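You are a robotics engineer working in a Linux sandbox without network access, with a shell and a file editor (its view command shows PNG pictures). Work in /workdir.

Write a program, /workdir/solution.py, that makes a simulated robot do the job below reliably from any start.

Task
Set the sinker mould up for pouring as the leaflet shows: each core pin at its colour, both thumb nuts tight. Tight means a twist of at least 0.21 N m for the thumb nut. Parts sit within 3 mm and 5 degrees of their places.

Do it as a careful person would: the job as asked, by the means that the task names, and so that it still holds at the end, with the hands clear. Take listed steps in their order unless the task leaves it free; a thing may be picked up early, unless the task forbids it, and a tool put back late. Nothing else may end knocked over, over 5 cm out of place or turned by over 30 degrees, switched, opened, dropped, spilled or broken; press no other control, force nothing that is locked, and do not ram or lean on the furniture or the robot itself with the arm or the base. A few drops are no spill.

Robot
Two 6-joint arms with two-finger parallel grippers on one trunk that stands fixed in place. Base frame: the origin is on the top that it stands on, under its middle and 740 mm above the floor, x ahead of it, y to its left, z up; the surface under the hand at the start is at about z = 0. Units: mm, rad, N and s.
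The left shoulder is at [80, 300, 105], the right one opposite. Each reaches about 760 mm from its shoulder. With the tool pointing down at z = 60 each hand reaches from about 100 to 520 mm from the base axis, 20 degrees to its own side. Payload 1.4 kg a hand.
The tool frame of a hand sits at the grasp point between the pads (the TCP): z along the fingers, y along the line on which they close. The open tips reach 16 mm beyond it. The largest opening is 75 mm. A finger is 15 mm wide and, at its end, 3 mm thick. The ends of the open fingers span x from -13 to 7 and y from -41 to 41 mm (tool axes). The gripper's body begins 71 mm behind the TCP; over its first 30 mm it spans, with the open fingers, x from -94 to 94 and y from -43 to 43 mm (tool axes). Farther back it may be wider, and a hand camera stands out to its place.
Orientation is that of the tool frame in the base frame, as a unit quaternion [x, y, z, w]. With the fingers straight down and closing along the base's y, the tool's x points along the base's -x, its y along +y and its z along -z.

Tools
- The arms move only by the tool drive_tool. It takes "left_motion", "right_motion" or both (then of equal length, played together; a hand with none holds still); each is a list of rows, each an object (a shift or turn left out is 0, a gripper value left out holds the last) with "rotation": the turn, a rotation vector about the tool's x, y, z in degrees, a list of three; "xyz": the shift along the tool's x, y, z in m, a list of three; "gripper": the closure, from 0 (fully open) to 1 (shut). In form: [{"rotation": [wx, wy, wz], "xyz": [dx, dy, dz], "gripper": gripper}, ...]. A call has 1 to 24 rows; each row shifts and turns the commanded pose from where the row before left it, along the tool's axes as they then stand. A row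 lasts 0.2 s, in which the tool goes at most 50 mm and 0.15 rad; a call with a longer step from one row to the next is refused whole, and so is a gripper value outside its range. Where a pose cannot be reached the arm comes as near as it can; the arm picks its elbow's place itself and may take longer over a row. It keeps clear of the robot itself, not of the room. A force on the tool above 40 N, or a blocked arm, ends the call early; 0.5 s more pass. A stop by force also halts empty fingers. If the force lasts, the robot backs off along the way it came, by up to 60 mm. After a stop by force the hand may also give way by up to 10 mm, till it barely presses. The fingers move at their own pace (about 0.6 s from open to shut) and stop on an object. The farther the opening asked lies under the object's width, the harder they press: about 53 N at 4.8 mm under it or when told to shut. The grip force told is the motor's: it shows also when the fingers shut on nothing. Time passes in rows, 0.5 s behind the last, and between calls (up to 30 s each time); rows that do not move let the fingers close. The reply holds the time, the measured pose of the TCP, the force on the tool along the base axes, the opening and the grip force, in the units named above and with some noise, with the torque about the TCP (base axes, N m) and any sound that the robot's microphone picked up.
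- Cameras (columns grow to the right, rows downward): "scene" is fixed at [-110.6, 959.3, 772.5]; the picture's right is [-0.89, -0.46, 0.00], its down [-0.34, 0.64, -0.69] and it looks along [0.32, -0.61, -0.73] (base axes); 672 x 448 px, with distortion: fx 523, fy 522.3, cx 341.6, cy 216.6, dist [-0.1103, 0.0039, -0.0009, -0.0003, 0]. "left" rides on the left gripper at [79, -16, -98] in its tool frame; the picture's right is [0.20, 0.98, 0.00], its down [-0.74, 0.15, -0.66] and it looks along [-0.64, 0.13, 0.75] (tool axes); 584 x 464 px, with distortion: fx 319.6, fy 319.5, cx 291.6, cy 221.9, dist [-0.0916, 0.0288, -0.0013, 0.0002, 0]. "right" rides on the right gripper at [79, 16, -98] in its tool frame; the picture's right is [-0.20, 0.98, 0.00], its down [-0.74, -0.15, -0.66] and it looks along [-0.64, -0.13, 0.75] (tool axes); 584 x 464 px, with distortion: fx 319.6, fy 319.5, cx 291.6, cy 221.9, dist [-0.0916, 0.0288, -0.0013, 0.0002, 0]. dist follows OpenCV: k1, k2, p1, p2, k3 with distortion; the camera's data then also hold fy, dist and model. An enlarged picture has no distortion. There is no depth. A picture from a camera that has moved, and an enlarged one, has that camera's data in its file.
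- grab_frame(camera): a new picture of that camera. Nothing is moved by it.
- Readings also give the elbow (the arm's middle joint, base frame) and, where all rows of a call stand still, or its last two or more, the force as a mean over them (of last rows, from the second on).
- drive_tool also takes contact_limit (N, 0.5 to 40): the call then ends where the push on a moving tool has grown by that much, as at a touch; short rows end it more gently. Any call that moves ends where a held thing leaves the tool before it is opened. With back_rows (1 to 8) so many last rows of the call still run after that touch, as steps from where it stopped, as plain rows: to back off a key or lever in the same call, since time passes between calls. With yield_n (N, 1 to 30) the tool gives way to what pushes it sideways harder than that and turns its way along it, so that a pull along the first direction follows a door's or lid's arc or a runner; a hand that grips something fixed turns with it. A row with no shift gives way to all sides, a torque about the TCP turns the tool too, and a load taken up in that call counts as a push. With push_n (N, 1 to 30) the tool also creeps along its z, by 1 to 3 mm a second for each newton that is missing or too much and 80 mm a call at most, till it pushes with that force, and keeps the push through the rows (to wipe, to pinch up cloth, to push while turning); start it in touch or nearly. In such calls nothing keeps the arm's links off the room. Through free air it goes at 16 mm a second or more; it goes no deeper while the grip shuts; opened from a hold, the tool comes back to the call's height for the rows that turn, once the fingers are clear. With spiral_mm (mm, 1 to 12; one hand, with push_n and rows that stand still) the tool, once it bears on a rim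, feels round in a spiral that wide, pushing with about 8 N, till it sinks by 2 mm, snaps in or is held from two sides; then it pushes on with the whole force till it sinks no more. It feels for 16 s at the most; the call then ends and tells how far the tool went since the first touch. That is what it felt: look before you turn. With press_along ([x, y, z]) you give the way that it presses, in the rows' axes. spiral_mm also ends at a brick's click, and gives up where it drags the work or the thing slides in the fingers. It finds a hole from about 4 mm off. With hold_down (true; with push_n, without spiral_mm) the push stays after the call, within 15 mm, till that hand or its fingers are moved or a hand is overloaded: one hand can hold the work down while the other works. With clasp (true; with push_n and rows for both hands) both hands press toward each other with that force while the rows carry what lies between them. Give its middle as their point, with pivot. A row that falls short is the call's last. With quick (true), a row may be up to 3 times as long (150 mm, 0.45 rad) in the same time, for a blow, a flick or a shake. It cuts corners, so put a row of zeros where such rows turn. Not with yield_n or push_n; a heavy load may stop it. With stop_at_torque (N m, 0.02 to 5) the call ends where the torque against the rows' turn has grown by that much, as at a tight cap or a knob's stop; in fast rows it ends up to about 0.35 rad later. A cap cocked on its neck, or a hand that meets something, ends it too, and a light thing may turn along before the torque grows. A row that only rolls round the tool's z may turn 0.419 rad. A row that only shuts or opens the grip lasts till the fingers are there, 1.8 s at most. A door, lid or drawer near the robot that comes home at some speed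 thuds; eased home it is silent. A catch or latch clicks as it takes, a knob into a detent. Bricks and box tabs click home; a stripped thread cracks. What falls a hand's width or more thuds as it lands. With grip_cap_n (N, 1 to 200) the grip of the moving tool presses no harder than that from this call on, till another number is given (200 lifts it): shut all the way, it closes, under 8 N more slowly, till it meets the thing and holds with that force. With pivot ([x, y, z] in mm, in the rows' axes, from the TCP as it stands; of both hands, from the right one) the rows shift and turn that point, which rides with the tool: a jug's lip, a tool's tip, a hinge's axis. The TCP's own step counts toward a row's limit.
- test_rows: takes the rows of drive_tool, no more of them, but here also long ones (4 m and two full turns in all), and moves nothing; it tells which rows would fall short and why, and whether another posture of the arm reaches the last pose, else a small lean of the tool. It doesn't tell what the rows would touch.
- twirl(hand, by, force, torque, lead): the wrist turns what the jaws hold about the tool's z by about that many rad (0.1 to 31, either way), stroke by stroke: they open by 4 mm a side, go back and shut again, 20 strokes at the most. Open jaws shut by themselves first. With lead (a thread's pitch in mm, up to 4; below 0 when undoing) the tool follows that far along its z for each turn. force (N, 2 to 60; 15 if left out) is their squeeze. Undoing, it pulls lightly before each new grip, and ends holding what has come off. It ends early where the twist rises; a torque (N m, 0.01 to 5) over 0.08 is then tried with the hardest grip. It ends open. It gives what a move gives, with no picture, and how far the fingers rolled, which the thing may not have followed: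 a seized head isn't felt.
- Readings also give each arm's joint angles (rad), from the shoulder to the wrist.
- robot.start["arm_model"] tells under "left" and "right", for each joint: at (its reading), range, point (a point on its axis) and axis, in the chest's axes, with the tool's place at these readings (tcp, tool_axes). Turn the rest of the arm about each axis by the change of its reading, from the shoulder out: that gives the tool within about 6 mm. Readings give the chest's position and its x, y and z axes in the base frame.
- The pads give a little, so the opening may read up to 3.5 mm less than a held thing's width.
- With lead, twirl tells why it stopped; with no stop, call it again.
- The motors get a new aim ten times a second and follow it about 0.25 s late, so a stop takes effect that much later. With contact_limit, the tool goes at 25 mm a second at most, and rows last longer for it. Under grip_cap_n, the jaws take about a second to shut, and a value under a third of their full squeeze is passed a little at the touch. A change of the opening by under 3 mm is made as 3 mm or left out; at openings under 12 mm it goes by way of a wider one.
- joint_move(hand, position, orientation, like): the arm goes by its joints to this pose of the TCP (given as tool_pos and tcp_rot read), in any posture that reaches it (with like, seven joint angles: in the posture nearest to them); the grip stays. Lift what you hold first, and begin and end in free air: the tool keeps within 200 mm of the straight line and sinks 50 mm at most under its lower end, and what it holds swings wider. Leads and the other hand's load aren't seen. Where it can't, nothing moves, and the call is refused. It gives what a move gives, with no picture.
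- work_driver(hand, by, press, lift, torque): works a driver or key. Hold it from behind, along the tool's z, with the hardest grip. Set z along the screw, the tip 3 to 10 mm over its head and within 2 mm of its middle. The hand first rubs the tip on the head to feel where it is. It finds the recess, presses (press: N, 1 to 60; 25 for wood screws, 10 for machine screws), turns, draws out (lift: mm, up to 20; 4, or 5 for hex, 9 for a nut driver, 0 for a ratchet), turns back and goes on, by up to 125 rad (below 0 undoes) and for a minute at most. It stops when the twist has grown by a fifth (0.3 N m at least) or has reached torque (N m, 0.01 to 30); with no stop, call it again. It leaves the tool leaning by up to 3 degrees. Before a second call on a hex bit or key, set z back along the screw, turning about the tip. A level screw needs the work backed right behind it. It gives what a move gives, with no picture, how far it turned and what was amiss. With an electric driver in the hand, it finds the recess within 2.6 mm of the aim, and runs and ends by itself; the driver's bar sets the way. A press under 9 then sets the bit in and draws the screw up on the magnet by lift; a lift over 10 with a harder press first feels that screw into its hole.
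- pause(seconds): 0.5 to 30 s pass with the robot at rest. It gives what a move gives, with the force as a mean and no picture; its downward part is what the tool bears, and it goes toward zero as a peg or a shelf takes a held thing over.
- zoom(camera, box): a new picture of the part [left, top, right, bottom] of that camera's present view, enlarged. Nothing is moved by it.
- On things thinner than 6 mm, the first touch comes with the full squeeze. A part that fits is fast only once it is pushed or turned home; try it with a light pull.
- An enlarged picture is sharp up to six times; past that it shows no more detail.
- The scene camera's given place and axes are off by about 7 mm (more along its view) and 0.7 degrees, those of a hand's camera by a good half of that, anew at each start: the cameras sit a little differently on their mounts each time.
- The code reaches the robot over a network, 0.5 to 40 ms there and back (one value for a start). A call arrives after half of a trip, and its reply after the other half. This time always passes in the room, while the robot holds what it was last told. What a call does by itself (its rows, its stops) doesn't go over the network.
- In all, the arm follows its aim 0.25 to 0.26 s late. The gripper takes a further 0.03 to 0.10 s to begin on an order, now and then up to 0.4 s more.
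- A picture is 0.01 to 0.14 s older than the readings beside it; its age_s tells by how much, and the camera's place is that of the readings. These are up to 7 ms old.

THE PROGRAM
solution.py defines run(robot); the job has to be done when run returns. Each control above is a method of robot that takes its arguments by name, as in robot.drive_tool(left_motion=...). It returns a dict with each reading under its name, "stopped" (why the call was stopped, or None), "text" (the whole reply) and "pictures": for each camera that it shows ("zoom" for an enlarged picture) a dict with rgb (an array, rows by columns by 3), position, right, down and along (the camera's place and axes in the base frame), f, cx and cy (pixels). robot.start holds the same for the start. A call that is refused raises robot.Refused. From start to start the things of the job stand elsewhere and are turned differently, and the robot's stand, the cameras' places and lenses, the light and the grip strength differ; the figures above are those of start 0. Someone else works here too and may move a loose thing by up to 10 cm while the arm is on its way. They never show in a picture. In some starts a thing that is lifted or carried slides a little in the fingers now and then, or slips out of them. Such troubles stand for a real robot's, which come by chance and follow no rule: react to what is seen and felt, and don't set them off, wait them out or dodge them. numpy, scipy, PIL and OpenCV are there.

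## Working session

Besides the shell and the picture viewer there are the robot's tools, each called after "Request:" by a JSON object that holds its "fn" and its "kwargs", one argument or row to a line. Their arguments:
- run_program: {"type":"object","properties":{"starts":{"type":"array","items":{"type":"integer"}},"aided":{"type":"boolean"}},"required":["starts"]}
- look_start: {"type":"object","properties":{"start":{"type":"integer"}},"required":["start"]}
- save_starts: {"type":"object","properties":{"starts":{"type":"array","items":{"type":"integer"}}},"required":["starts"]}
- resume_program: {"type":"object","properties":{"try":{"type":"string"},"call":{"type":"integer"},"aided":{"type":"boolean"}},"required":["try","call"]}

Start 0 reads:
clock: 0.0
left_tool_pos: [394.3, 296.5, 116.5]
left_tcp_rot: [0.0, 1.0, -0.002, -0.012]
left_wrist_force: [-0.4, 0.0, 1.2]
left_ft_torque: [0.03, 0.04, 0.02]
left_gripper_width: 75.0
left_gripper_force: 0.0
left_joint angles: [0.007, 0.438, 0.0, 1.326, 1.4, 1.566, 0.007]
left_elbow: [192.1, 299.0, 344.0]
right_tool_pos: [396.5, -296.8, 121.8]
right_tcp_rot: [0.001, 1.0, 0.002, -0.013]
right_wrist_force: [0.0, 0.1, -0.7]
right_ft_torque: [0.01, -0.04, -0.01]
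right_gripper_width: 75.0
right_gripper_force: 0.0
right_joint angles: [0.007, 0.452, 0.0, 1.288, 1.429, 1.567, 0.009]
right_elbow: [195.2, -298.9, 342.8]
chest position: [0.1, 0.1, 104.9]
chest axes: [[1.0, 0.0, 0.0], [0.0, 1.0, 0.0], [0.0, 0.0, 1.0]]
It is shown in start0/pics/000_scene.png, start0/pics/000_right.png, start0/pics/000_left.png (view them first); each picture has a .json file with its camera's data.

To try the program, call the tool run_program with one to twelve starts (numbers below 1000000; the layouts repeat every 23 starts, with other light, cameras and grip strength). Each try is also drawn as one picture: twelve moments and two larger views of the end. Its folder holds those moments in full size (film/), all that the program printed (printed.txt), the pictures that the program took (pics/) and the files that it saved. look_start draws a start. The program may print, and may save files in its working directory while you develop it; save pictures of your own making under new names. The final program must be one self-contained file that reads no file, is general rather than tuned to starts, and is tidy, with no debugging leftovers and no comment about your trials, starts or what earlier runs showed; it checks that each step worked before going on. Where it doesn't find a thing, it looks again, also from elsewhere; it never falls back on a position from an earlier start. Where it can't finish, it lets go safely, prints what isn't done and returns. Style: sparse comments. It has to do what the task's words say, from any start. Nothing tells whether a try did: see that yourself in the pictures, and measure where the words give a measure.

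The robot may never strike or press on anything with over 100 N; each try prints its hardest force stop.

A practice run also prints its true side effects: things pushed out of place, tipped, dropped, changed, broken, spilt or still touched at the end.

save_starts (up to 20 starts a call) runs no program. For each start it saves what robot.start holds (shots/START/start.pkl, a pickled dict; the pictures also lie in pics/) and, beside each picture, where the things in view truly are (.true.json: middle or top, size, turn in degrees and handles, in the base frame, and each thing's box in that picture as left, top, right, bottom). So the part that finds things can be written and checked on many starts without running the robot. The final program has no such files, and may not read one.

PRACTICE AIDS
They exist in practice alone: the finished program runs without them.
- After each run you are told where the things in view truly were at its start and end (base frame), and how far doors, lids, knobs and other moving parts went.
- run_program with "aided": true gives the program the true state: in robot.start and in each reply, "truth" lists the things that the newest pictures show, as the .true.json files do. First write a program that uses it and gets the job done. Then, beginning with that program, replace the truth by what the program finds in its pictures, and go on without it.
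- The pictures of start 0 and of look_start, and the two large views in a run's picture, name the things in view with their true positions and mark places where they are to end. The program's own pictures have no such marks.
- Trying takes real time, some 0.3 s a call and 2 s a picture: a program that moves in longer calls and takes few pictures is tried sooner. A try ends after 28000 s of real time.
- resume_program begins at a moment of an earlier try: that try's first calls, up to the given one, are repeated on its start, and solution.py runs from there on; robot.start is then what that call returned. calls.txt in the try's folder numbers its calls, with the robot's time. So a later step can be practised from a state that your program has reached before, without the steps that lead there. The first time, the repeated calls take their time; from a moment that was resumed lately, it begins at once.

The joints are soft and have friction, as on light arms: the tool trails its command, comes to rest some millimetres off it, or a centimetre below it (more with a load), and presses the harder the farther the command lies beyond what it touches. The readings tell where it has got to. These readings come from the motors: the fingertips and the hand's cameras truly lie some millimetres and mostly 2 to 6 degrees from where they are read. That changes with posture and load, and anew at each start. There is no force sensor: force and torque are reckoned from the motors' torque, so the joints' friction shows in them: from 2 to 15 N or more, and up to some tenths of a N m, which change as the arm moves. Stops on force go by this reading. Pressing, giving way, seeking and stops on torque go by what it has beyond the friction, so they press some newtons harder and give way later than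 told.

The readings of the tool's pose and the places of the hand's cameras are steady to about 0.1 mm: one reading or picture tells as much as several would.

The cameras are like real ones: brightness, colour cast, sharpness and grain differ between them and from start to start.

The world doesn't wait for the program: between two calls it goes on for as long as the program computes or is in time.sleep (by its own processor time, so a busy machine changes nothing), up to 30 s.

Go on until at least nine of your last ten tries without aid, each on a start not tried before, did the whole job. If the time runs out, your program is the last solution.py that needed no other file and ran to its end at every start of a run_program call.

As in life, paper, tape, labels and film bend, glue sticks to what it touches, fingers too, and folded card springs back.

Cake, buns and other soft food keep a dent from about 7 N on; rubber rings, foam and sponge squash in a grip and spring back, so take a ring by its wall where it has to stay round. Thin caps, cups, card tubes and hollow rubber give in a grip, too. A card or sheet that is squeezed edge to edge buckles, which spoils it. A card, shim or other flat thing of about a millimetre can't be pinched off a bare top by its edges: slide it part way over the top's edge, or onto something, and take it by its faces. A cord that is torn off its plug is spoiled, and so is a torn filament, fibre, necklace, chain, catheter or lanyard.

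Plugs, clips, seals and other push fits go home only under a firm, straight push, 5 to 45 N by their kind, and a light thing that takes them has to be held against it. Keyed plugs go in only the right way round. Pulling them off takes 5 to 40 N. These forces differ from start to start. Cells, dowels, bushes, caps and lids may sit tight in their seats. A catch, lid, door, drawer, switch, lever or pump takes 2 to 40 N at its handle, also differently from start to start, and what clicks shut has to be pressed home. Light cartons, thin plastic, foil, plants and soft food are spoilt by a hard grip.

```bash
cd /workdir; ls -laR . | head -50; cat start0/pics/*.json; nproc; free -g; python3 -V
```

```text
.:
total 16
drwxr-xr-x  4 agent agent 4096 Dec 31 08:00 .
drwxr-xr-x 22 root  root  4096 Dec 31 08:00 ..
drwxr-xr-x  2 agent agent 4096 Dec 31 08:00 pics
drwxr-xr-x  3 agent agent 4096 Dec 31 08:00 start0

./pics:
total 8
drwxr-xr-x 2 agent agent 4096 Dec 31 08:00 .
drwxr-xr-x 4 agent agent 4096 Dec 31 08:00 ..

./start0:
total 12
drwxr-xr-x 3 agent agent 4096 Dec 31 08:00 .
drwxr-xr-x 4 agent agent 4096 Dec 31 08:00 ..
drwxr-xr-x 2 agent agent 4096 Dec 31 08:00 pics

./start0/pics:
total 1156
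drwxr-xr-x 2 agent agent   4096 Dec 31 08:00 .
drwxr-xr-x 3 agent agent   4096 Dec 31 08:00 ..
-rw-r--r-- 1 agent agent    273 Jan  1  1970 000_left.json
-rw-r--r-- 1 agent agent 327416 Jan  1  1970 000_left.png
-rw-r--r-- 1 agent agent    276 Jan  1  1970 000_right.json
-rw-r--r-- 1 agent agent 329735 Jan  1  1970 000_right.png
-rw-r--r-- 1 agent agent    276 Jan  1  1970 000_scene.json
-rw-r--r-- 1 agent agent 501007 Jan  1  1970 000_scene.png
{"position": [318.8, 279.1, 217.9], "right": [-0.2039, 0.979, 0.0005], "down": [0.7534, 0.1565, 0.6386], "along": [0.6251, 0.1306, -0.7696], "f": 319.6, "cx": 291.6, "cy": 221.9, "fy": 319.5, "dist": [-0.0916, 0.0288, -0.0013, 0.0002, 0], "model": "radial", "age_s": 0.044}{"position": [320.8, -279.7, 220.8], "right": [0.2037, 0.979, -0.0011], "down": [0.7552, -0.1564, 0.6366], "along": [0.6231, -0.1306, -0.7712], "f": 319.6, "cx": 291.6, "cy": 221.9, "fy": 319.5, "dist": [-0.0916, 0.0288, -0.0013, 0.0002, 0], "model": "radial", "age_s": 0.037}{"position": [-110.6, 959.3, 772.5], "right": [-0.8867, -0.4624, 0.0], "down": [-0.3361, 0.6445, -0.6868], "along": [0.3175, -0.6089, -0.7269], "f": 523.0, "cx": 341.6, "cy": 216.6, "fy": 522.3, "dist": [-0.1103, 0.0039, -0.0009, -0.0003, 0], "model": "radial", "age_s": 0.04}2
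               total        used        free      shared  buff/cache   available
Mem:               3           0           3           0           0           3
Swap:              0           0           0
Python 3.13.15
```

View /workdir/start0/pics/000_scene.png

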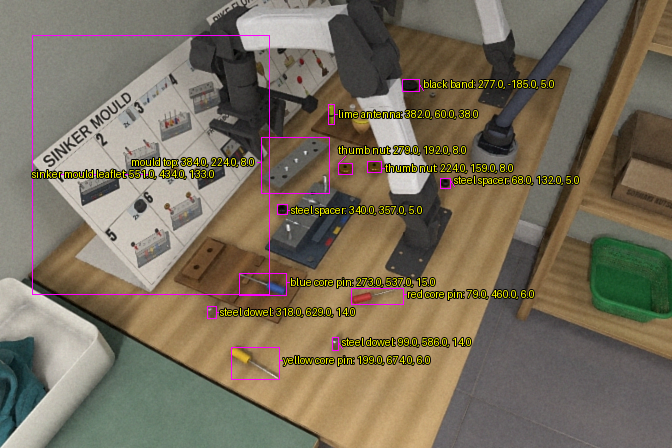

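View /workdir/start0/pics/000_right.png

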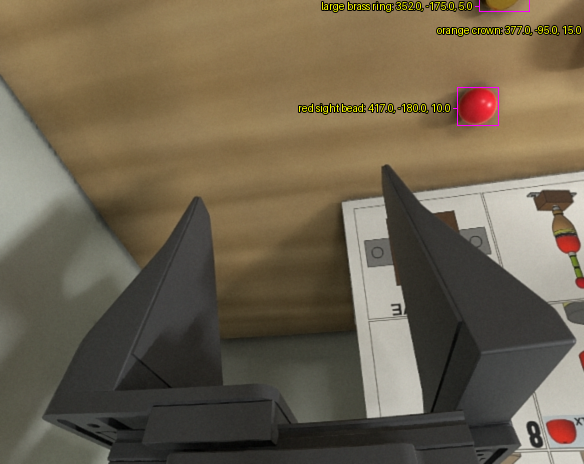

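View /workdir/start0/pics/000_left.png

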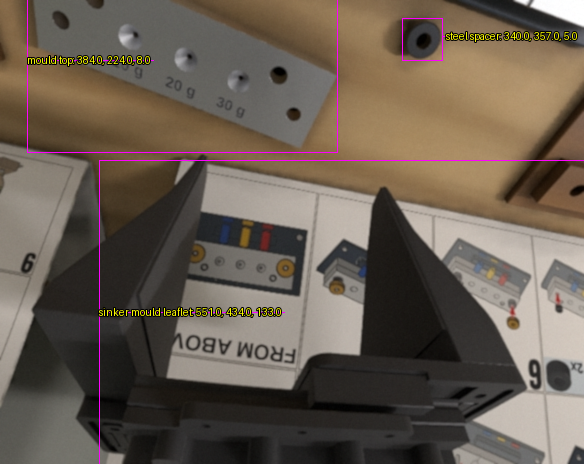

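Request:
{"fn": "save_starts", "kwargs": {
  "starts": [0,1,2,3,4,5,6,7,8,9,10,11,12,13,14,15,16,17,18,19]
}}

```text
shots/0: start.pkl, pics/000_scene.true.json, pics/000_right.true.json, pics/000_left.true.json
shots/1: start.pkl, pics/000_scene.true.json, pics/000_right.true.json, pics/000_left.true.json
shots/2: start.pkl, pics/000_scene.true.json, pics/000_right.true.json, pics/000_left.true.json
shots/3: start.pkl, pics/000_scene.true.json, pics/000_right.true.json, pics/000_left.true.json
shots/4: start.pkl, pics/000_scene.true.json, pics/000_right.true.json, pics/000_left.true.json
shots/5: start.pkl, pics/000_scene.true.json, pics/000_right.true.json, pics/000_left.true.json
shots/6: start.pkl, pics/000_scene.true.json, pics/000_right.true.json, pics/000_left.true.json
shots/7: start.pkl, pics/000_scene.true.json, pics/000_right.true.json, pics/000_left.true.json
shots/8: start.pkl, pics/000_scene.true.json, pics/000_right.true.json, pics/000_left.true.json
shots/9: start.pkl, pics/000_scene.true.json, pics/000_right.true.json, pics/000_left.true.json
shots/10: start.pkl, pics/000_scene.true.json, pics/000_right.true.json, pics/000_left.true.json
shots/11: start.pkl, pics/000_scene.true.json, pics/000_right.true.json, pics/000_left.true.json
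shots/12: start.pkl, pics/000_scene.true.json, pics/000_right.true.json, pics/000_left.true.json
shots/13: start.pkl, pics/000_scene.true.json, pics/000_right.true.json, pics/000_left.true.json
shots/14: start.pkl, pics/000_scene.true.json, pics/000_right.true.json, pics/000_left.true.json
shots/15: start.pkl, pics/000_scene.true.json, pics/000_right.true.json, pics/000_left.true.json
shots/16: start.pkl, pics/000_scene.true.json, pics/000_right.true.json, pics/000_left.true.json
shots/17: start.pkl, pics/000_scene.true.json, pics/000_right.true.json, pics/000_left.true.json
shots/18: start.pkl, pics/000_scene.true.json, pics/000_right.true.json, pics/000_left.true.json
shots/19: start.pkl, pics/000_scene.true.json, pics/000_right.true.json, pics/000_left.true.json
```

Request:
{"fn": "look_start", "kwargs": {
  "start": 1
}}

```text
clock: 0.0
left_tool_pos: [396.3, 296.5, 117.3]
left_tcp_rot: [0.0, 1.0, -0.003, -0.008]
left_wrist_force: [-0.2, -0.4, 0.8]
left_ft_torque: [-0.01, 0.0, 0.0]
left_gripper_width: 75.0
left_gripper_force: 0.0
left_joint angles: [0.007, 0.44, 0.0, 1.321, 1.398, 1.566, 0.007]
left_elbow: [192.0, 299.0, 344.0]
right_tool_pos: [397.1, -296.6, 121.8]
right_tcp_rot: [0.0, 1.0, 0.003, -0.012]
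right_wrist_force: [0.4, 0.3, 0.1]
right_ft_torque: [0.02, 0.02, 0.03]
right_gripper_width: 75.0
right_gripper_force: 0.1
right_joint angles: [0.007, 0.452, 0.0, 1.285, 1.428, 1.566, 0.007]
right_elbow: [194.9, -299.0, 342.0]
chest position: [-0.0, -0.1, 104.9]
chest axes: [[1.0, 0.0, 0.0], [0.0, 1.0, 0.0], [0.0, 0.0, 1.0]]
pictures: runs/002_start1/pics/000_scene.png, runs/002_start1/pics/000_right.png, runs/002_start1/pics/000_left.png
```

Request:
{"fn": "save_starts", "kwargs": {
  "starts": [20,21,22,23,24,25,26,27,28,29,30,31,32,33,34,35,36,37,38,39]
}}

```text
shots/20: start.pkl, pics/000_scene.true.json, pics/000_right.true.json, pics/000_left.true.json
shots/21: start.pkl, pics/000_scene.true.json, pics/000_right.true.json, pics/000_left.true.json
shots/22: start.pkl, pics/000_scene.true.json, pics/000_right.true.json, pics/000_left.true.json
shots/23: start.pkl, pics/000_scene.true.json, pics/000_right.true.json, pics/000_left.true.json
shots/24: start.pkl, pics/000_scene.true.json, pics/000_right.true.json, pics/000_left.true.json
shots/25: start.pkl, pics/000_scene.true.json, pics/000_right.true.json, pics/000_left.true.json
shots/26: start.pkl, pics/000_scene.true.json, pics/000_right.true.json, pics/000_left.true.json
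shots/27: start.pkl, pics/000_scene.true.json, pics/000_right.true.json, pics/000_left.true.json
shots/28: start.pkl, pics/000_scene.true.json, pics/000_right.true.json, pics/000_left.true.json
shots/29: start.pkl, pics/000_scene.true.json, pics/000_right.true.json, pics/000_left.true.json
shots/30: start.pkl, pics/000_scene.true.json, pics/000_right.true.json, pics/000_left.true.json
shots/31: start.pkl, pics/000_scene.true.json, pics/000_right.true.json, pics/000_left.true.json
shots/32: start.pkl, pics/000_scene.true.json, pics/000_right.true.json, pics/000_left.true.json
shots/33: start.pkl, pics/000_scene.true.json, pics/000_right.true.json, pics/000_left.true.json
shots/34: start.pkl, pics/000_scene.true.json, pics/000_right.true.json, pics/000_left.true.json
shots/35: start.pkl, pics/000_scene.true.json, pics/000_right.true.json, pics/000_left.true.json
shots/36: start.pkl, pics/000_scene.true.json, pics/000_right.true.json, pics/000_left.true.json
shots/37: start.pkl, pics/000_scene.true.json, pics/000_right.true.json, pics/000_left.true.json
shots/38: start.pkl, pics/000_scene.true.json, pics/000_right.true.json, pics/000_left.true.json
shots/39: start.pkl, pics/000_scene.true.json, pics/000_right.true.json, pics/000_left.true.json
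```

```bash
cd /workdir; ls -R shots/0 runs; cat shots/0/pics/000_scene.true.json; echo; python3 -c "
import pickle,numpy as np
s=pickle.load(open('shots/0/start.pkl','rb'))
for k,v in s.items():
    if k=='pictures':
        for c,p in v.items(): print(c,{a:(b.shape if a=='rgb' else b) for a,b in p.items()})
    else: print(k,':',v)
"; pip list 2>/dev/null; which gcc g++ cc clang
```

```text
runs:
002_start1

runs/002_start1:
pics

runs/002_start1/pics:
000_left.json
000_left.png
000_right.json
000_right.png
000_scene.json
000_scene.png

shots/0:
pics
start.pkl

shots/0/pics:
000_left.json
000_left.png
000_left.true.json
000_right.json
000_right.png
000_right.true.json
000_scene.json
000_scene.png
000_scene.true.json
{"time_s": 0.0, "things": [{"name": "steel dowel", "centre": [99.0, 586.0, 14.0], "size": [10.0, 10.0, 28.0], "yaw": -172.0, "tilt": 0, "foot_top_z": [0.0, 28.0], "box": [332, 337, 338, 350]}, {"name": "steel dowel", "centre": [318.0, 629.0, 14.0], "size": [10.0, 10.0, 28.0], "yaw": -160.0, "tilt": 0, "foot_top_z": [0.0, 28.0], "box": [207, 306, 216, 318]}, {"name": "red core pin", "centre": [79.0, 460.0, 6.0], "size": [13.0, 94.0, 13.0], "yaw": 133.0, "tilt": 0, "foot_top_z": [0.0, 13.0], "box": [351, 288, 403, 304]}, {"name": "yellow core pin", "centre": [199.0, 674.0, 6.0], "size": [13.0, 94.0, 13.0], "yaw": 85.0, "tilt": 0, "foot_top_z": [0.0, 13.0], "box": [231, 347, 279, 379]}, {"name": "blue core pin", "centre": [273.0, 537.0, 15.0], "size": [13.0, 94.0, 13.0], "yaw": -87.0, "tilt": 0, "foot_top_z": [8.0, 21.0], "box": [239, 273, 286, 295]}, {"name": "mould top", "centre": [384.0, 224.0, 8.0], "size": [172.0, 54.0, 16.0], "yaw": 81.0, "tilt": 0, "foot_top_z": [0.0, 16.0], "box": [261, 137, 329, 193]}, {"name": "steel spacer", "centre": [340.0, 357.0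, 5.0], "size": [20.0, 19.0, 10.0], "yaw": 159.0, "tilt": 0, "foot_top_z": [0.0, 10.0], "box": [277, 204, 287, 214]}, {"name": "steel spacer", "centre": [68.0, 132.0, 5.0], "size": [20.0, 19.0, 10.0], "yaw": 43.0, "tilt": 0, "foot_top_z": [0.0, 10.0], "box": [440, 178, 450, 188]}, {"name": "thumb nut", "centre": [279.0, 192.0, 8.0], "size": [31.0, 31.0, 15.0], "yaw": 82.0, "tilt": 0, "foot_top_z": [0.0, 15.0], "box": [338, 163, 352, 174]}, {"name": "thumb nut", "centre": [224.0, 159.0, 8.0], "size": [31.0, 31.0, 15.0], "yaw": -119.0, "tilt": 0, "foot_top_z": [0.0, 15.0], "box": [367, 161, 381, 172]}, {"name": "red sight bead", "centre": [417.0, -180.0, 10.0], "size": [23.0, 22.0, 20.0], "yaw": -90.0, "tilt": 0, "foot_top_z": [0.0, 20.0]}, {"name": "large brass ring", "centre": [352.0, -175.0, 5.0], "size": [21.0, 20.0, 9.0], "yaw": -90.0, "tilt": 0, "foot_top_z": [0.0, 9.0]}, {"name": "black band", "centre": [277.0, -185.0, 5.0], "size": [46.0, 44.0, 9.0], "yaw": -90.0, "tilt": 0, "foot_top_z": [0.0, 9.0], "box": [402, 79, 419, 91]}, {"name": "sinker mould leaflet", "centre": [551.0, 434.0, 133.0], "size": [420.0, 193.0, 265.0], "yaw": -88.0, "tilt": 0, "foot_top_z": [0.0, 265.0], "box": [32, 35, 269, 294]}, {"name": "orange crown", "centre": [377.0, -95.0, 15.0], "size": [46.0, 44.0, 30.0], "yaw": -90.0, "tilt": 0, "foot_top_z": [0.0, 30.0]}, {"name": "lime antenna", "centre": [382.0, 60.0, 38.0], "size": [12.0, 11.0, 56.0], "yaw": -90.0, "tilt": 0, "foot_top_z": [10.0, 66.0], "box": [328, 104, 334, 124]}]}
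stopped : None
text : clock: 0.0
left_tool_pos: [394.3, 296.5, 116.5]
left_tcp_rot: [0.0, 1.0, -0.002, -0.012]
left_wrist_force: [-0.4, 0.0, 1.2]
left_ft_torque: [0.03, 0.04, 0.02]
left_gripper_width: 75.0
left_gripper_force: 0.0
left_joint angles: [0.007, 0.438, 0.0, 1.326, 1.4, 1.566, 0.007]
left_elbow: [192.1, 299.0, 344.0]
right_tool_pos: [396.5, -296.8, 121.8]
right_tcp_rot: [0.001, 1.0, 0.002, -0.013]
right_wrist_force: [0.0, 0.1, -0.7]
right_ft_torque: [0.01, -0.04, -0.01]
right_gripper_width: 75.0
right_gripper_force: 0.0
right_joint angles: [0.007, 0.452, 0.0, 1.288, 1.429, 1.567, 0.009]
right_elbow: [195.2, -298.9, 342.8]
chest position: [0.1, 0.1, 104.9]
chest axes: [[1.0, 0.0, 0.0], [0.0, 1.0, 0.0], [0.0, 0.0, 1.0]]
clock : 0.0
left_tool_pos : [394.3, 296.5, 116.5]
left_tcp_rot : [0.0, 1.0, -0.002, -0.012]
left_wrist_force : [-0.4, 0.0, 1.2]
left_ft_torque : [0.03, 0.04, 0.02]
left_gripper_width : 75.0
left_gripper_force : 0.0
left_joint angles : [0.007, 0.438, 0.0, 1.326, 1.4, 1.566, 0.007]
left_elbow : [192.1, 299.0, 344.0]
right_tool_pos : [396.5, -296.8, 121.8]
right_tcp_rot : [0.001, 1.0, 0.002, -0.013]
right_wrist_force : [0.0, 0.1, -0.7]
right_ft_torque : [0.01, -0.04, -0.01]
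right_gripper_width : 75.0
right_gripper_force : 0.0
right_joint angles : [0.007, 0.452, 0.0, 1.288, 1.429, 1.567, 0.009]
right_elbow : [195.2, -298.9, 342.8]
chest position : [0.1, 0.1, 104.9]
chest axes : [[1.0, 0.0, 0.0], [0.0, 1.0, 0.0], [0.0, 0.0, 1.0]]
scene {'position': array([-110.6,  959.3,  772.5]), 'right': array([-0.8867, -0.4624,  0.    ]), 'down': array([-0.3361,  0.6445, -0.6868]), 'along': array([ 0.3175, -0.6089, -0.7269]), 'f': 523.0, 'cx': 341.6, 'cy': 216.6, 'fy': 522.3, 'dist': array([-0.1103,  0.0039, -0.0009, -0.0003,  0.    ]), 'model': 'radial', 'age_s': 0.04, 'rgb': (448, 672, 3)}
right {'position': array([ 320.8, -279.7,  220.8]), 'right': array([ 0.2037,  0.979 , -0.0011]), 'down': array([ 0.7552, -0.1564,  0.6366]), 'along': array([ 0.6231, -0.1306, -0.7712]), 'f': 319.6, 'cx': 291.6, 'cy': 221.9, 'fy': 319.5, 'dist': array([-0.0916,  0.0288, -0.0013,  0.0002,  0.    ]), 'model': 'radial', 'age_s': 0.037, 'rgb': (464, 584, 3)}
left {'position': array([318.8, 279.1, 217.9]), 'right': array([-2.039e-01,  9.790e-01,  5.000e-04]), 'down': array([0.7534, 0.1565, 0.6386]), 'along': array([ 0.6251,  0.1306, -0.7696]), 'f': 319.6, 'cx': 291.6, 'cy': 221.9, 'fy': 319.5, 'dist': array([-0.0916,  0.0288, -0.0013,  0.0002,  0.    ]), 'model': 'radial', 'age_s': 0.044, 'rgb': (464, 584, 3)}
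arm_model : {'left': {'at': [0.00663, 0.43773, 0.0, 1.32697, 1.40063, 1.56521, 0.00681], 'range': [[-2.58309, 3.01942], [-1.53589, 2.05949], [0.0, 0.0], [0.03491, 3.05433], [-1.53589, 1.53589], [0.03491, 3.10669], [-2.05949, 2.05949]], 'point': [[60.0, 300.0, -40.9], [80.0, 299.8, 0.0], [80.0, 299.8, 0.0], [191.9, 299.1, 239.1], [443.9, 297.5, 250.8], [481.6, 297.2, 175.8], [441.3, 297.3, 141.5]], 'axis': [[0.0, 0.0, -1.0], [0.0066, 1.0, 0.0], [0.0, 0.0, 0.0], [0.0066, 1.0, 0.0], [0.0066, 1.0, 0.0], [0.9997, -0.0066, -0.0238], [0.0239, 0.0054, 0.9997]], 'slides': [False, False, False, False, False, False, False], 'tcp': [394.2, 296.6, 11.6], 'tool_axes': [[-0.9997, -0.0003, 0.0239], [-0.0004, 1.0, -0.0054], [-0.0239, -0.0054, -0.9997]]}, 'right': {'at': [0.00663, 0.45134, 0.0, 1.28735, 1.42925, 1.56713, 0.00803], 'range': [[-2.58309, 3.01942], [-1.53589, 2.05949], [0.0, 0.0], [0.03491, 3.05433], [-1.53589, 1.53589], [0.03491, 3.10669], [-2.05949, 2.05949]], 'point': [[60.0, -300.0, -40.9], [80.0, -299.8, 0.0], [80.0, -299.8, 0.0], [195.2, -299.1, 237.6], [446.7, -297.4, 255.8], [484.3, -297.2, 180.8], [443.9, -297.4, 146.5]], 'axis': [[0.0, 0.0, 1.0], [-0.0066, 1.0, 0.0], [0.0, 0.0, 0.0], [-0.0066, 1.0, 0.0], [-0.0066, 1.0, 0.0], [-0.9996, -0.0066, 0.0265], [-0.0265, 0.0034, -0.9996]], 'slides': [False, False, False, False, False, False, False], 'tcp': [396.4, -296.8, 16.7], 'tool_axes': [[-0.9997, 0.0014, 0.0265], [0.0015, 1.0, 0.0034], [-0.0265, 0.0034, -0.9996]]}}which: no gcc in (/usr/local/sbin:/usr/local/bin:/usr/sbin:/usr/bin:/sbin:/bin)
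which: no g++ in (/usr/local/sbin:/usr/local/bin:/usr/sbin:/usr/bin:/sbin:/bin)
which: no cc in (/usr/local/sbin:/usr/local/bin:/usr/sbin:/usr/bin:/sbin:/bin)
which: no clang in (/usr/local/sbin:/usr/local/bin:/usr/sbin:/usr/bin:/sbin:/bin)
```

View /workdir/runs/002_start1/pics/000_scene.png

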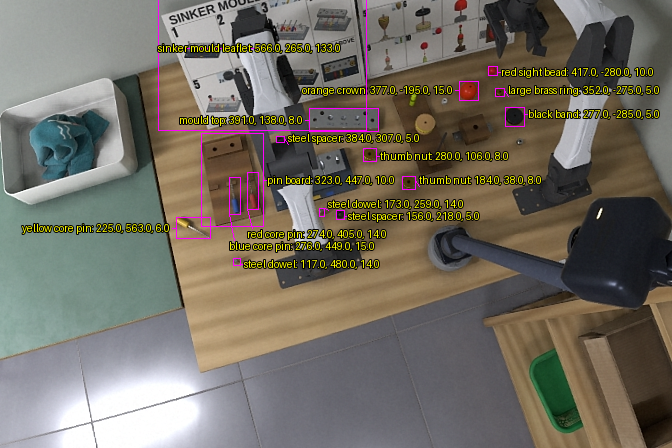

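```bash
cd /workdir; cat > tmp/mont.py <<'E'
import sys,cv2,numpy as np
out=sys.argv[1]; cols=int(sys.argv[2]); sc=float(sys.argv[3]); fs=sys.argv[4:]
ims=[cv2.imread(f) for f in fs]
ims=[cv2.resize(i,None,fx=sc,fy=sc,interpolation=cv2.INTER_AREA if sc<1 else cv2.INTER_CUBIC) for i in ims]
h=max(i.shape[0] for i in ims); w=max(i.shape[1] for i in ims)
rows=(len(ims)+cols-1)//cols
M=np.zeros((rows*h,cols*w,3),np.uint8)
for k,i in enumerate(ims):
    r,c=divmod(k,cols); M[r*h:r*h+i.shape[0],c*w:c*w+i.shape[1]]=i
    p=fs[k].split('/')
    cv2.putText(M,(p[1][-14:]+' ' if len(p)>2 else '')+p[-1][:-4],(c*w+3,r*h+14),0,0.45,(0,255,255),1,cv2.LINE_AA)
cv2.imwrite(out,M)
E
python3 tmp/mont.py tmp/m.png 3 1 shots/{2,3,4,5,6,7}/pics/000_scene.png
```

```text
(no output)
```

View /workdir/tmp/m.png

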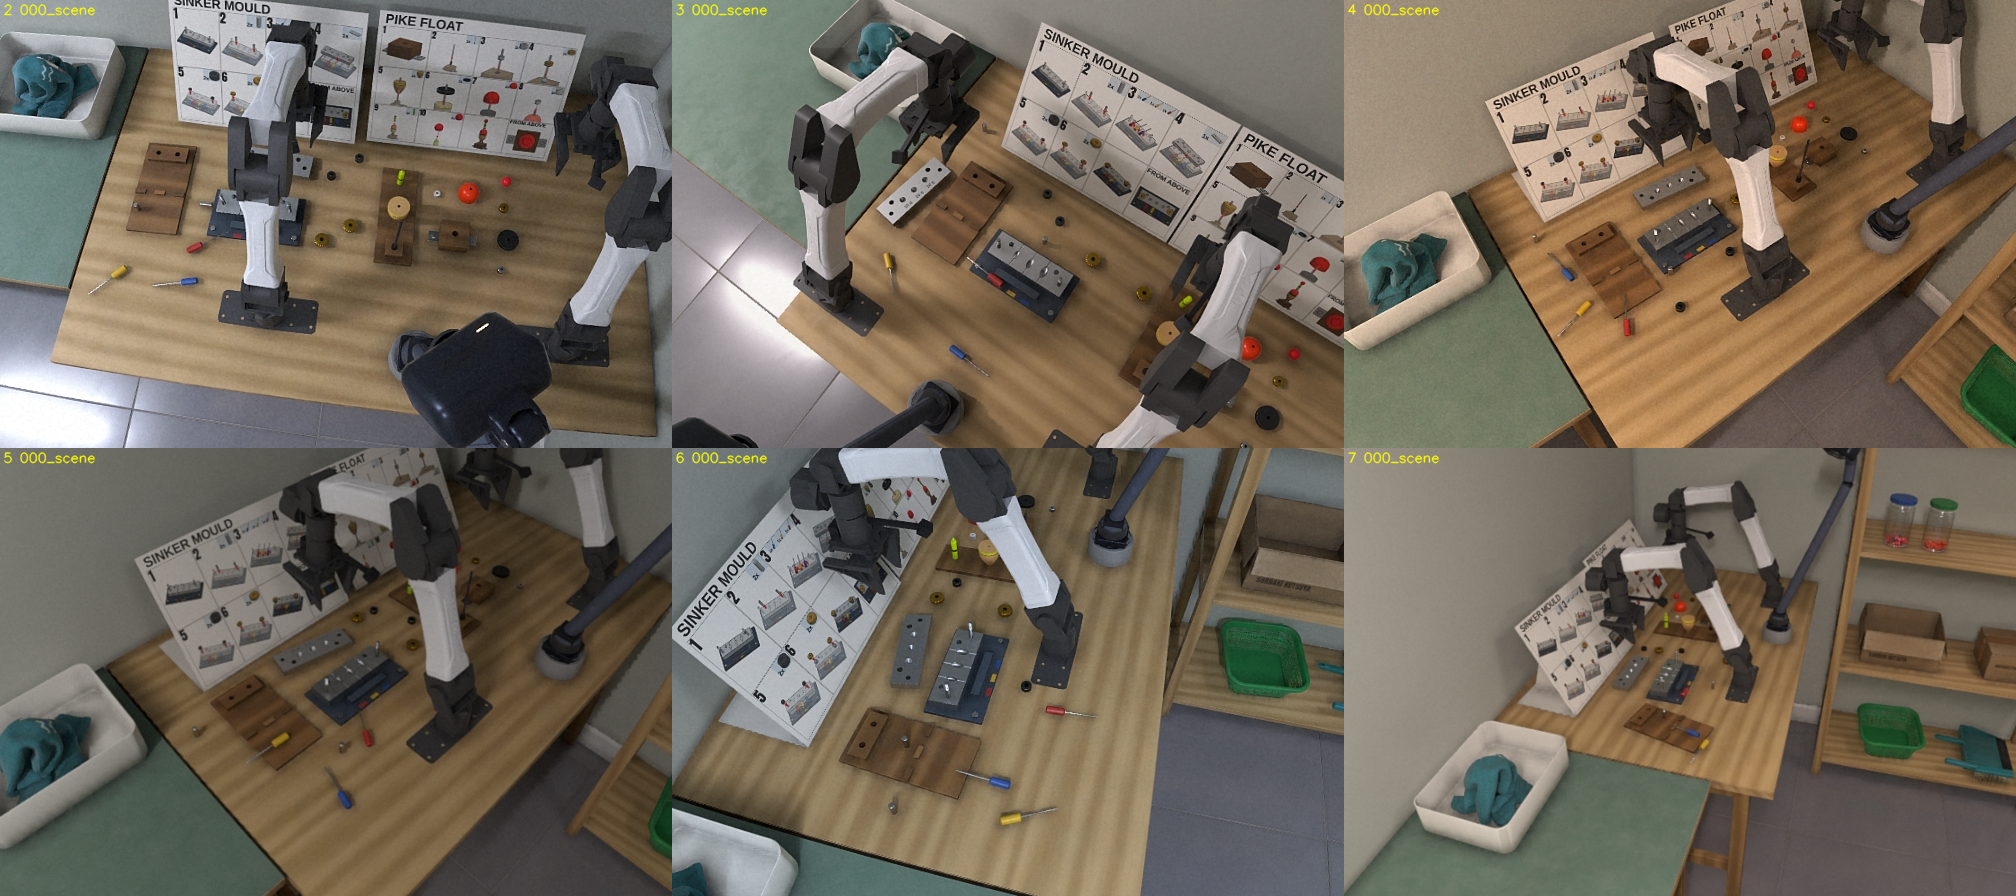

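```bash
cd /workdir; cat > solution.py <<'E'
import numpy as np
def run(robot):
    for b in [(330,20,570,230),(340,40,430,110),(385,60,475,140),(430,85,520,165),(470,110,560,190),(330,100,400,165),(360,120,440,190),(410,145,480,205),(450,165,530,235),(290,220,420,330),(225,155,345,270),(195,150,285,235)]:
        r=robot.zoom(camera='scene',box=list(b))
        p=r['pictures']['zoom']
        print({k:(v.shape if k=='rgb' else v) for k,v in p.items()})
    print(r['text'])
    print(r.keys())
    print(r.get('truth'))
E
```

```text
(no output)
```

Request:
{"fn": "run_program", "kwargs": {
  "starts": [3],
  "aided": true
}}

```text
start 3: the program ran to its end; ended at 0 s after 12 calls; force stops 0; side effects: none; picture: runs/004_start3/film.png
truly, at the start (base frame, mm): steel dowel middle [551.0, 277.0, 14.0], turned 30.0 degrees; steel dowel middle [394.0, 14.0, 14.0], turned -106.0 degrees; red core pin middle [270.0, 80.0, 15.0], turned -5.0 degrees; yellow core pin middle [159.0, 236.0, 6.0], turned 140.0 degrees; blue core pin middle [106.0, 0.0, 6.0], turned 178.0 degrees; mould top middle [335.0, 312.0, 8.0], turned -9.0 degrees; steel spacer middle [452.0, 12.0, 5.0], turned -78.0 degrees; steel spacer middle [492.0, 69.0, 5.0], turned -160.0 degrees; thumb nut middle [414.0, -91.0, 8.0], turned -145.0 degrees; thumb nut middle [410.0, -214.0, 8.0], turned -32.0 degrees; lime antenna middle [432.0, -290.0, 38.0], turned -90.0 degrees; balsa belly middle [352.0, -290.0, 34.0], turned -90.0 degrees; peg board middle [354.0, -290.0, 17.0], turned -90.0 degrees; float stem middle [272.0, -290.0, 86.0], turned -90.0 degrees; white collar middle [417.0, -375.0, 5.0], turned -90.0 degrees; pin board middle [357.0, 197.0, 10.0], turned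 -90.0 degrees
truly, at the end (base frame, mm): steel dowel middle [551.0, 277.0, 14.0], turned 30.0 degrees; steel dowel middle [394.0, 14.0, 14.0], turned -106.0 degrees; red core pin middle [270.0, 80.0, 15.0], turned -5.0 degrees; yellow core pin middle [159.0, 236.0, 6.0], turned 140.0 degrees; blue core pin middle [106.0, 0.0, 6.0], turned 178.0 degrees; mould top middle [335.0, 312.0, 8.0], turned -9.0 degrees; steel spacer middle [452.0, 12.0, 5.0], turned -78.0 degrees; steel spacer middle [492.0, 69.0, 5.0], turned -160.0 degrees; thumb nut middle [414.0, -91.0, 8.0], turned -145.0 degrees; thumb nut middle [410.0, -214.0, 8.0], turned -32.0 degrees; lime antenna middle [432.0, -290.0, 38.0], turned -90.0 degrees; balsa belly middle [352.0, -290.0, 34.0], turned -90.0 degrees; peg board middle [354.0, -290.0, 17.0], turned -90.0 degrees; float stem middle [272.0, -290.0, 86.0], turned -90.0 degrees; white collar middle [417.0, -375.0, 5.0], turned -90.0 degrees; pin board middle [357.0, 197.0, 10.0], turned -90.0 degrees
 array([-0.7522, -0.5145, -0.4116]), 'along': array([ 0.3398,  0.2324, -0.9113]), 'f': 2791.1, 'cx': 869.6, 'cy': 350.9, 'age_s': 0.091, 'rgb': (448, 672, 3)}
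5.21 times; it has an f, cx and cy of its own
dict_keys(['stopped', 'text', '5.21 times; it has an f, cx and cy of its own', 'truth', 'pictures'])
[{'name': 'steel dowel', 'centre': [551.0, 277.0, 14.0], 'size': [10.0, 10.0, 28.0], 'yaw': 30.0, 'tilt': 0, 'foot_top_z': [0.0, 28.0]}, {'name': 'steel dowel', 'centre': [394.0, 14.0, 14.0], 'size': [10.0, 10.0, 28.0], 'yaw': -106.0, 'tilt': 0, 'foot_top_z': [0.0, 28.0]}, {'name': 'red core pin', 'centre': [270.0, 80.0, 15.0], 'size': [13.0, 94.0, 13.0], 'yaw': -5.0, 'tilt': 0, 'foot_top_z': [8.0, 21.0]}, {'name': 'yellow core pin', 'centre': [159.0, 236.0, 6.0], 'size': [13.0, 94.0, 13.0], 'yaw': 140.0, 'tilt': 0, 'foot_top_z': [0.0, 13.0]}, {'name': 'blue core pin', 'centre': [106.0, 0.0, 6.0], 'size': [13.0, 94.0, 13.0], 'yaw': 178.0, 'tilt': 0, 'foot_top_z': [0.0, 13.0]}, {'name': 'mould top', 'centre': [335.0, 312.0, 8.0], 'size': [172.0, 54.0, 16.0], 'yaw': -9.0, 'tilt': 0, 'foot_top_z': [0.0, 16.0]}, {'name': 'steel spacer', 'centre': [452.0, 12.0, 5.0], 'size': [20.0, 19.0, 10.0], 'yaw': -78.0, 'tilt': 0, 'foot_top_z': [0.0, 10.0]}, {'name': 'steel spacer', 'centre': [492.0, 69.0, 5.0], 'size': [20.0, 19.0, 10.0], 'yaw': -160.0, 'tilt': 0, 'foot_top_z': [0.0, 10.0]}, {'name': 'thumb nut', 'centre': [414.0, -91.0, 8.0], 'size': [31.0, 31.0, 15.0], 'yaw': -145.0, 'tilt': 0, 'foot_top_z': [0.0, 15.0]}, {'name': 'thumb nut', 'centre': [410.0, -214.0, 8.0], 'size': [31.0, 31.0, 15.0], 'yaw': -32.0, 'tilt': 0, 'foot_top_z': [0.0, 15.0]}, {'name': 'lime antenna', 'centre': [432.0, -290.0, 38.0], 'size': [12.0, 11.0, 56.0], 'yaw': -90.0, 'tilt': 0, 'foot_top_z': [10.0, 66.0]}, {'name': 'balsa belly', 'centre': [352.0, -290.0, 34.0], 'size': [46.0, 44.0, 48.0], 'yaw': -90.0, 'tilt': 0, 'foot_top_z': [10.0, 58.0]}, {'name': 'peg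 board', 'centre': [354.0, -290.0, 17.0], 'size': [80.0, 225.0, 34.0], 'yaw': -90.0, 'tilt': 0, 'foot_top_z': [0.0, 34.0]}, {'name': 'float stem', 'centre': [272.0, -290.0, 86.0], 'size': [12.0, 12.0, 152.0], 'yaw': -90.0, 'tilt': 0, 'foot_top_z': [10.0, 162.0]}, {'name': 'white collar', 'centre': [417.0, -375.0, 5.0], 'size': [14.0, 13.0, 10.0], 'yaw': -90.0, 'tilt': 0, 'foot_top_z': [0.0, 10.0]}, {'name': 'pin board', 'centre': [357.0, 197.0, 10.0], 'size': [114.0, 220.0, 20.0], 'yaw': -90.0, 'tilt': 0, 'foot_top_z': [0.0, 20.0]}]
```

```bash
cd /workdir; ls runs/004_start3 runs/004_start3/pics; cat runs/004_start3/calls.txt | head -3; python3 tmp/mont.py tmp/m.png 3 1 $(ls runs/004_start3/pics/*zoom*.png | head -9); python3 tmp/mont.py tmp/m2.png 3 1 $(ls runs/004_start3/pics/*zoom*.png | tail -3)
```

```text
runs/004_start3:
calls.txt
film
film.png
pics
printed.txt
solution.py

runs/004_start3/pics:
000_left.json
000_left.png
000_right.json
000_right.png
000_scene.json
000_scene.png
001_zoom.json
001_zoom.png
002_zoom.json
002_zoom.png
003_zoom.json
003_zoom.png
004_zoom.json
004_zoom.png
005_zoom.json
005_zoom.png
006_zoom.json
006_zoom.png
007_zoom.json
007_zoom.png
008_zoom.json
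008_zoom.png
009_zoom.json
009_zoom.png
010_zoom.json
010_zoom.png
011_zoom.json
011_zoom.png
012_zoom.json
012_zoom.png
1 0.1 s zoom
2 0.1 s zoom
3 0.1 s zoom
```

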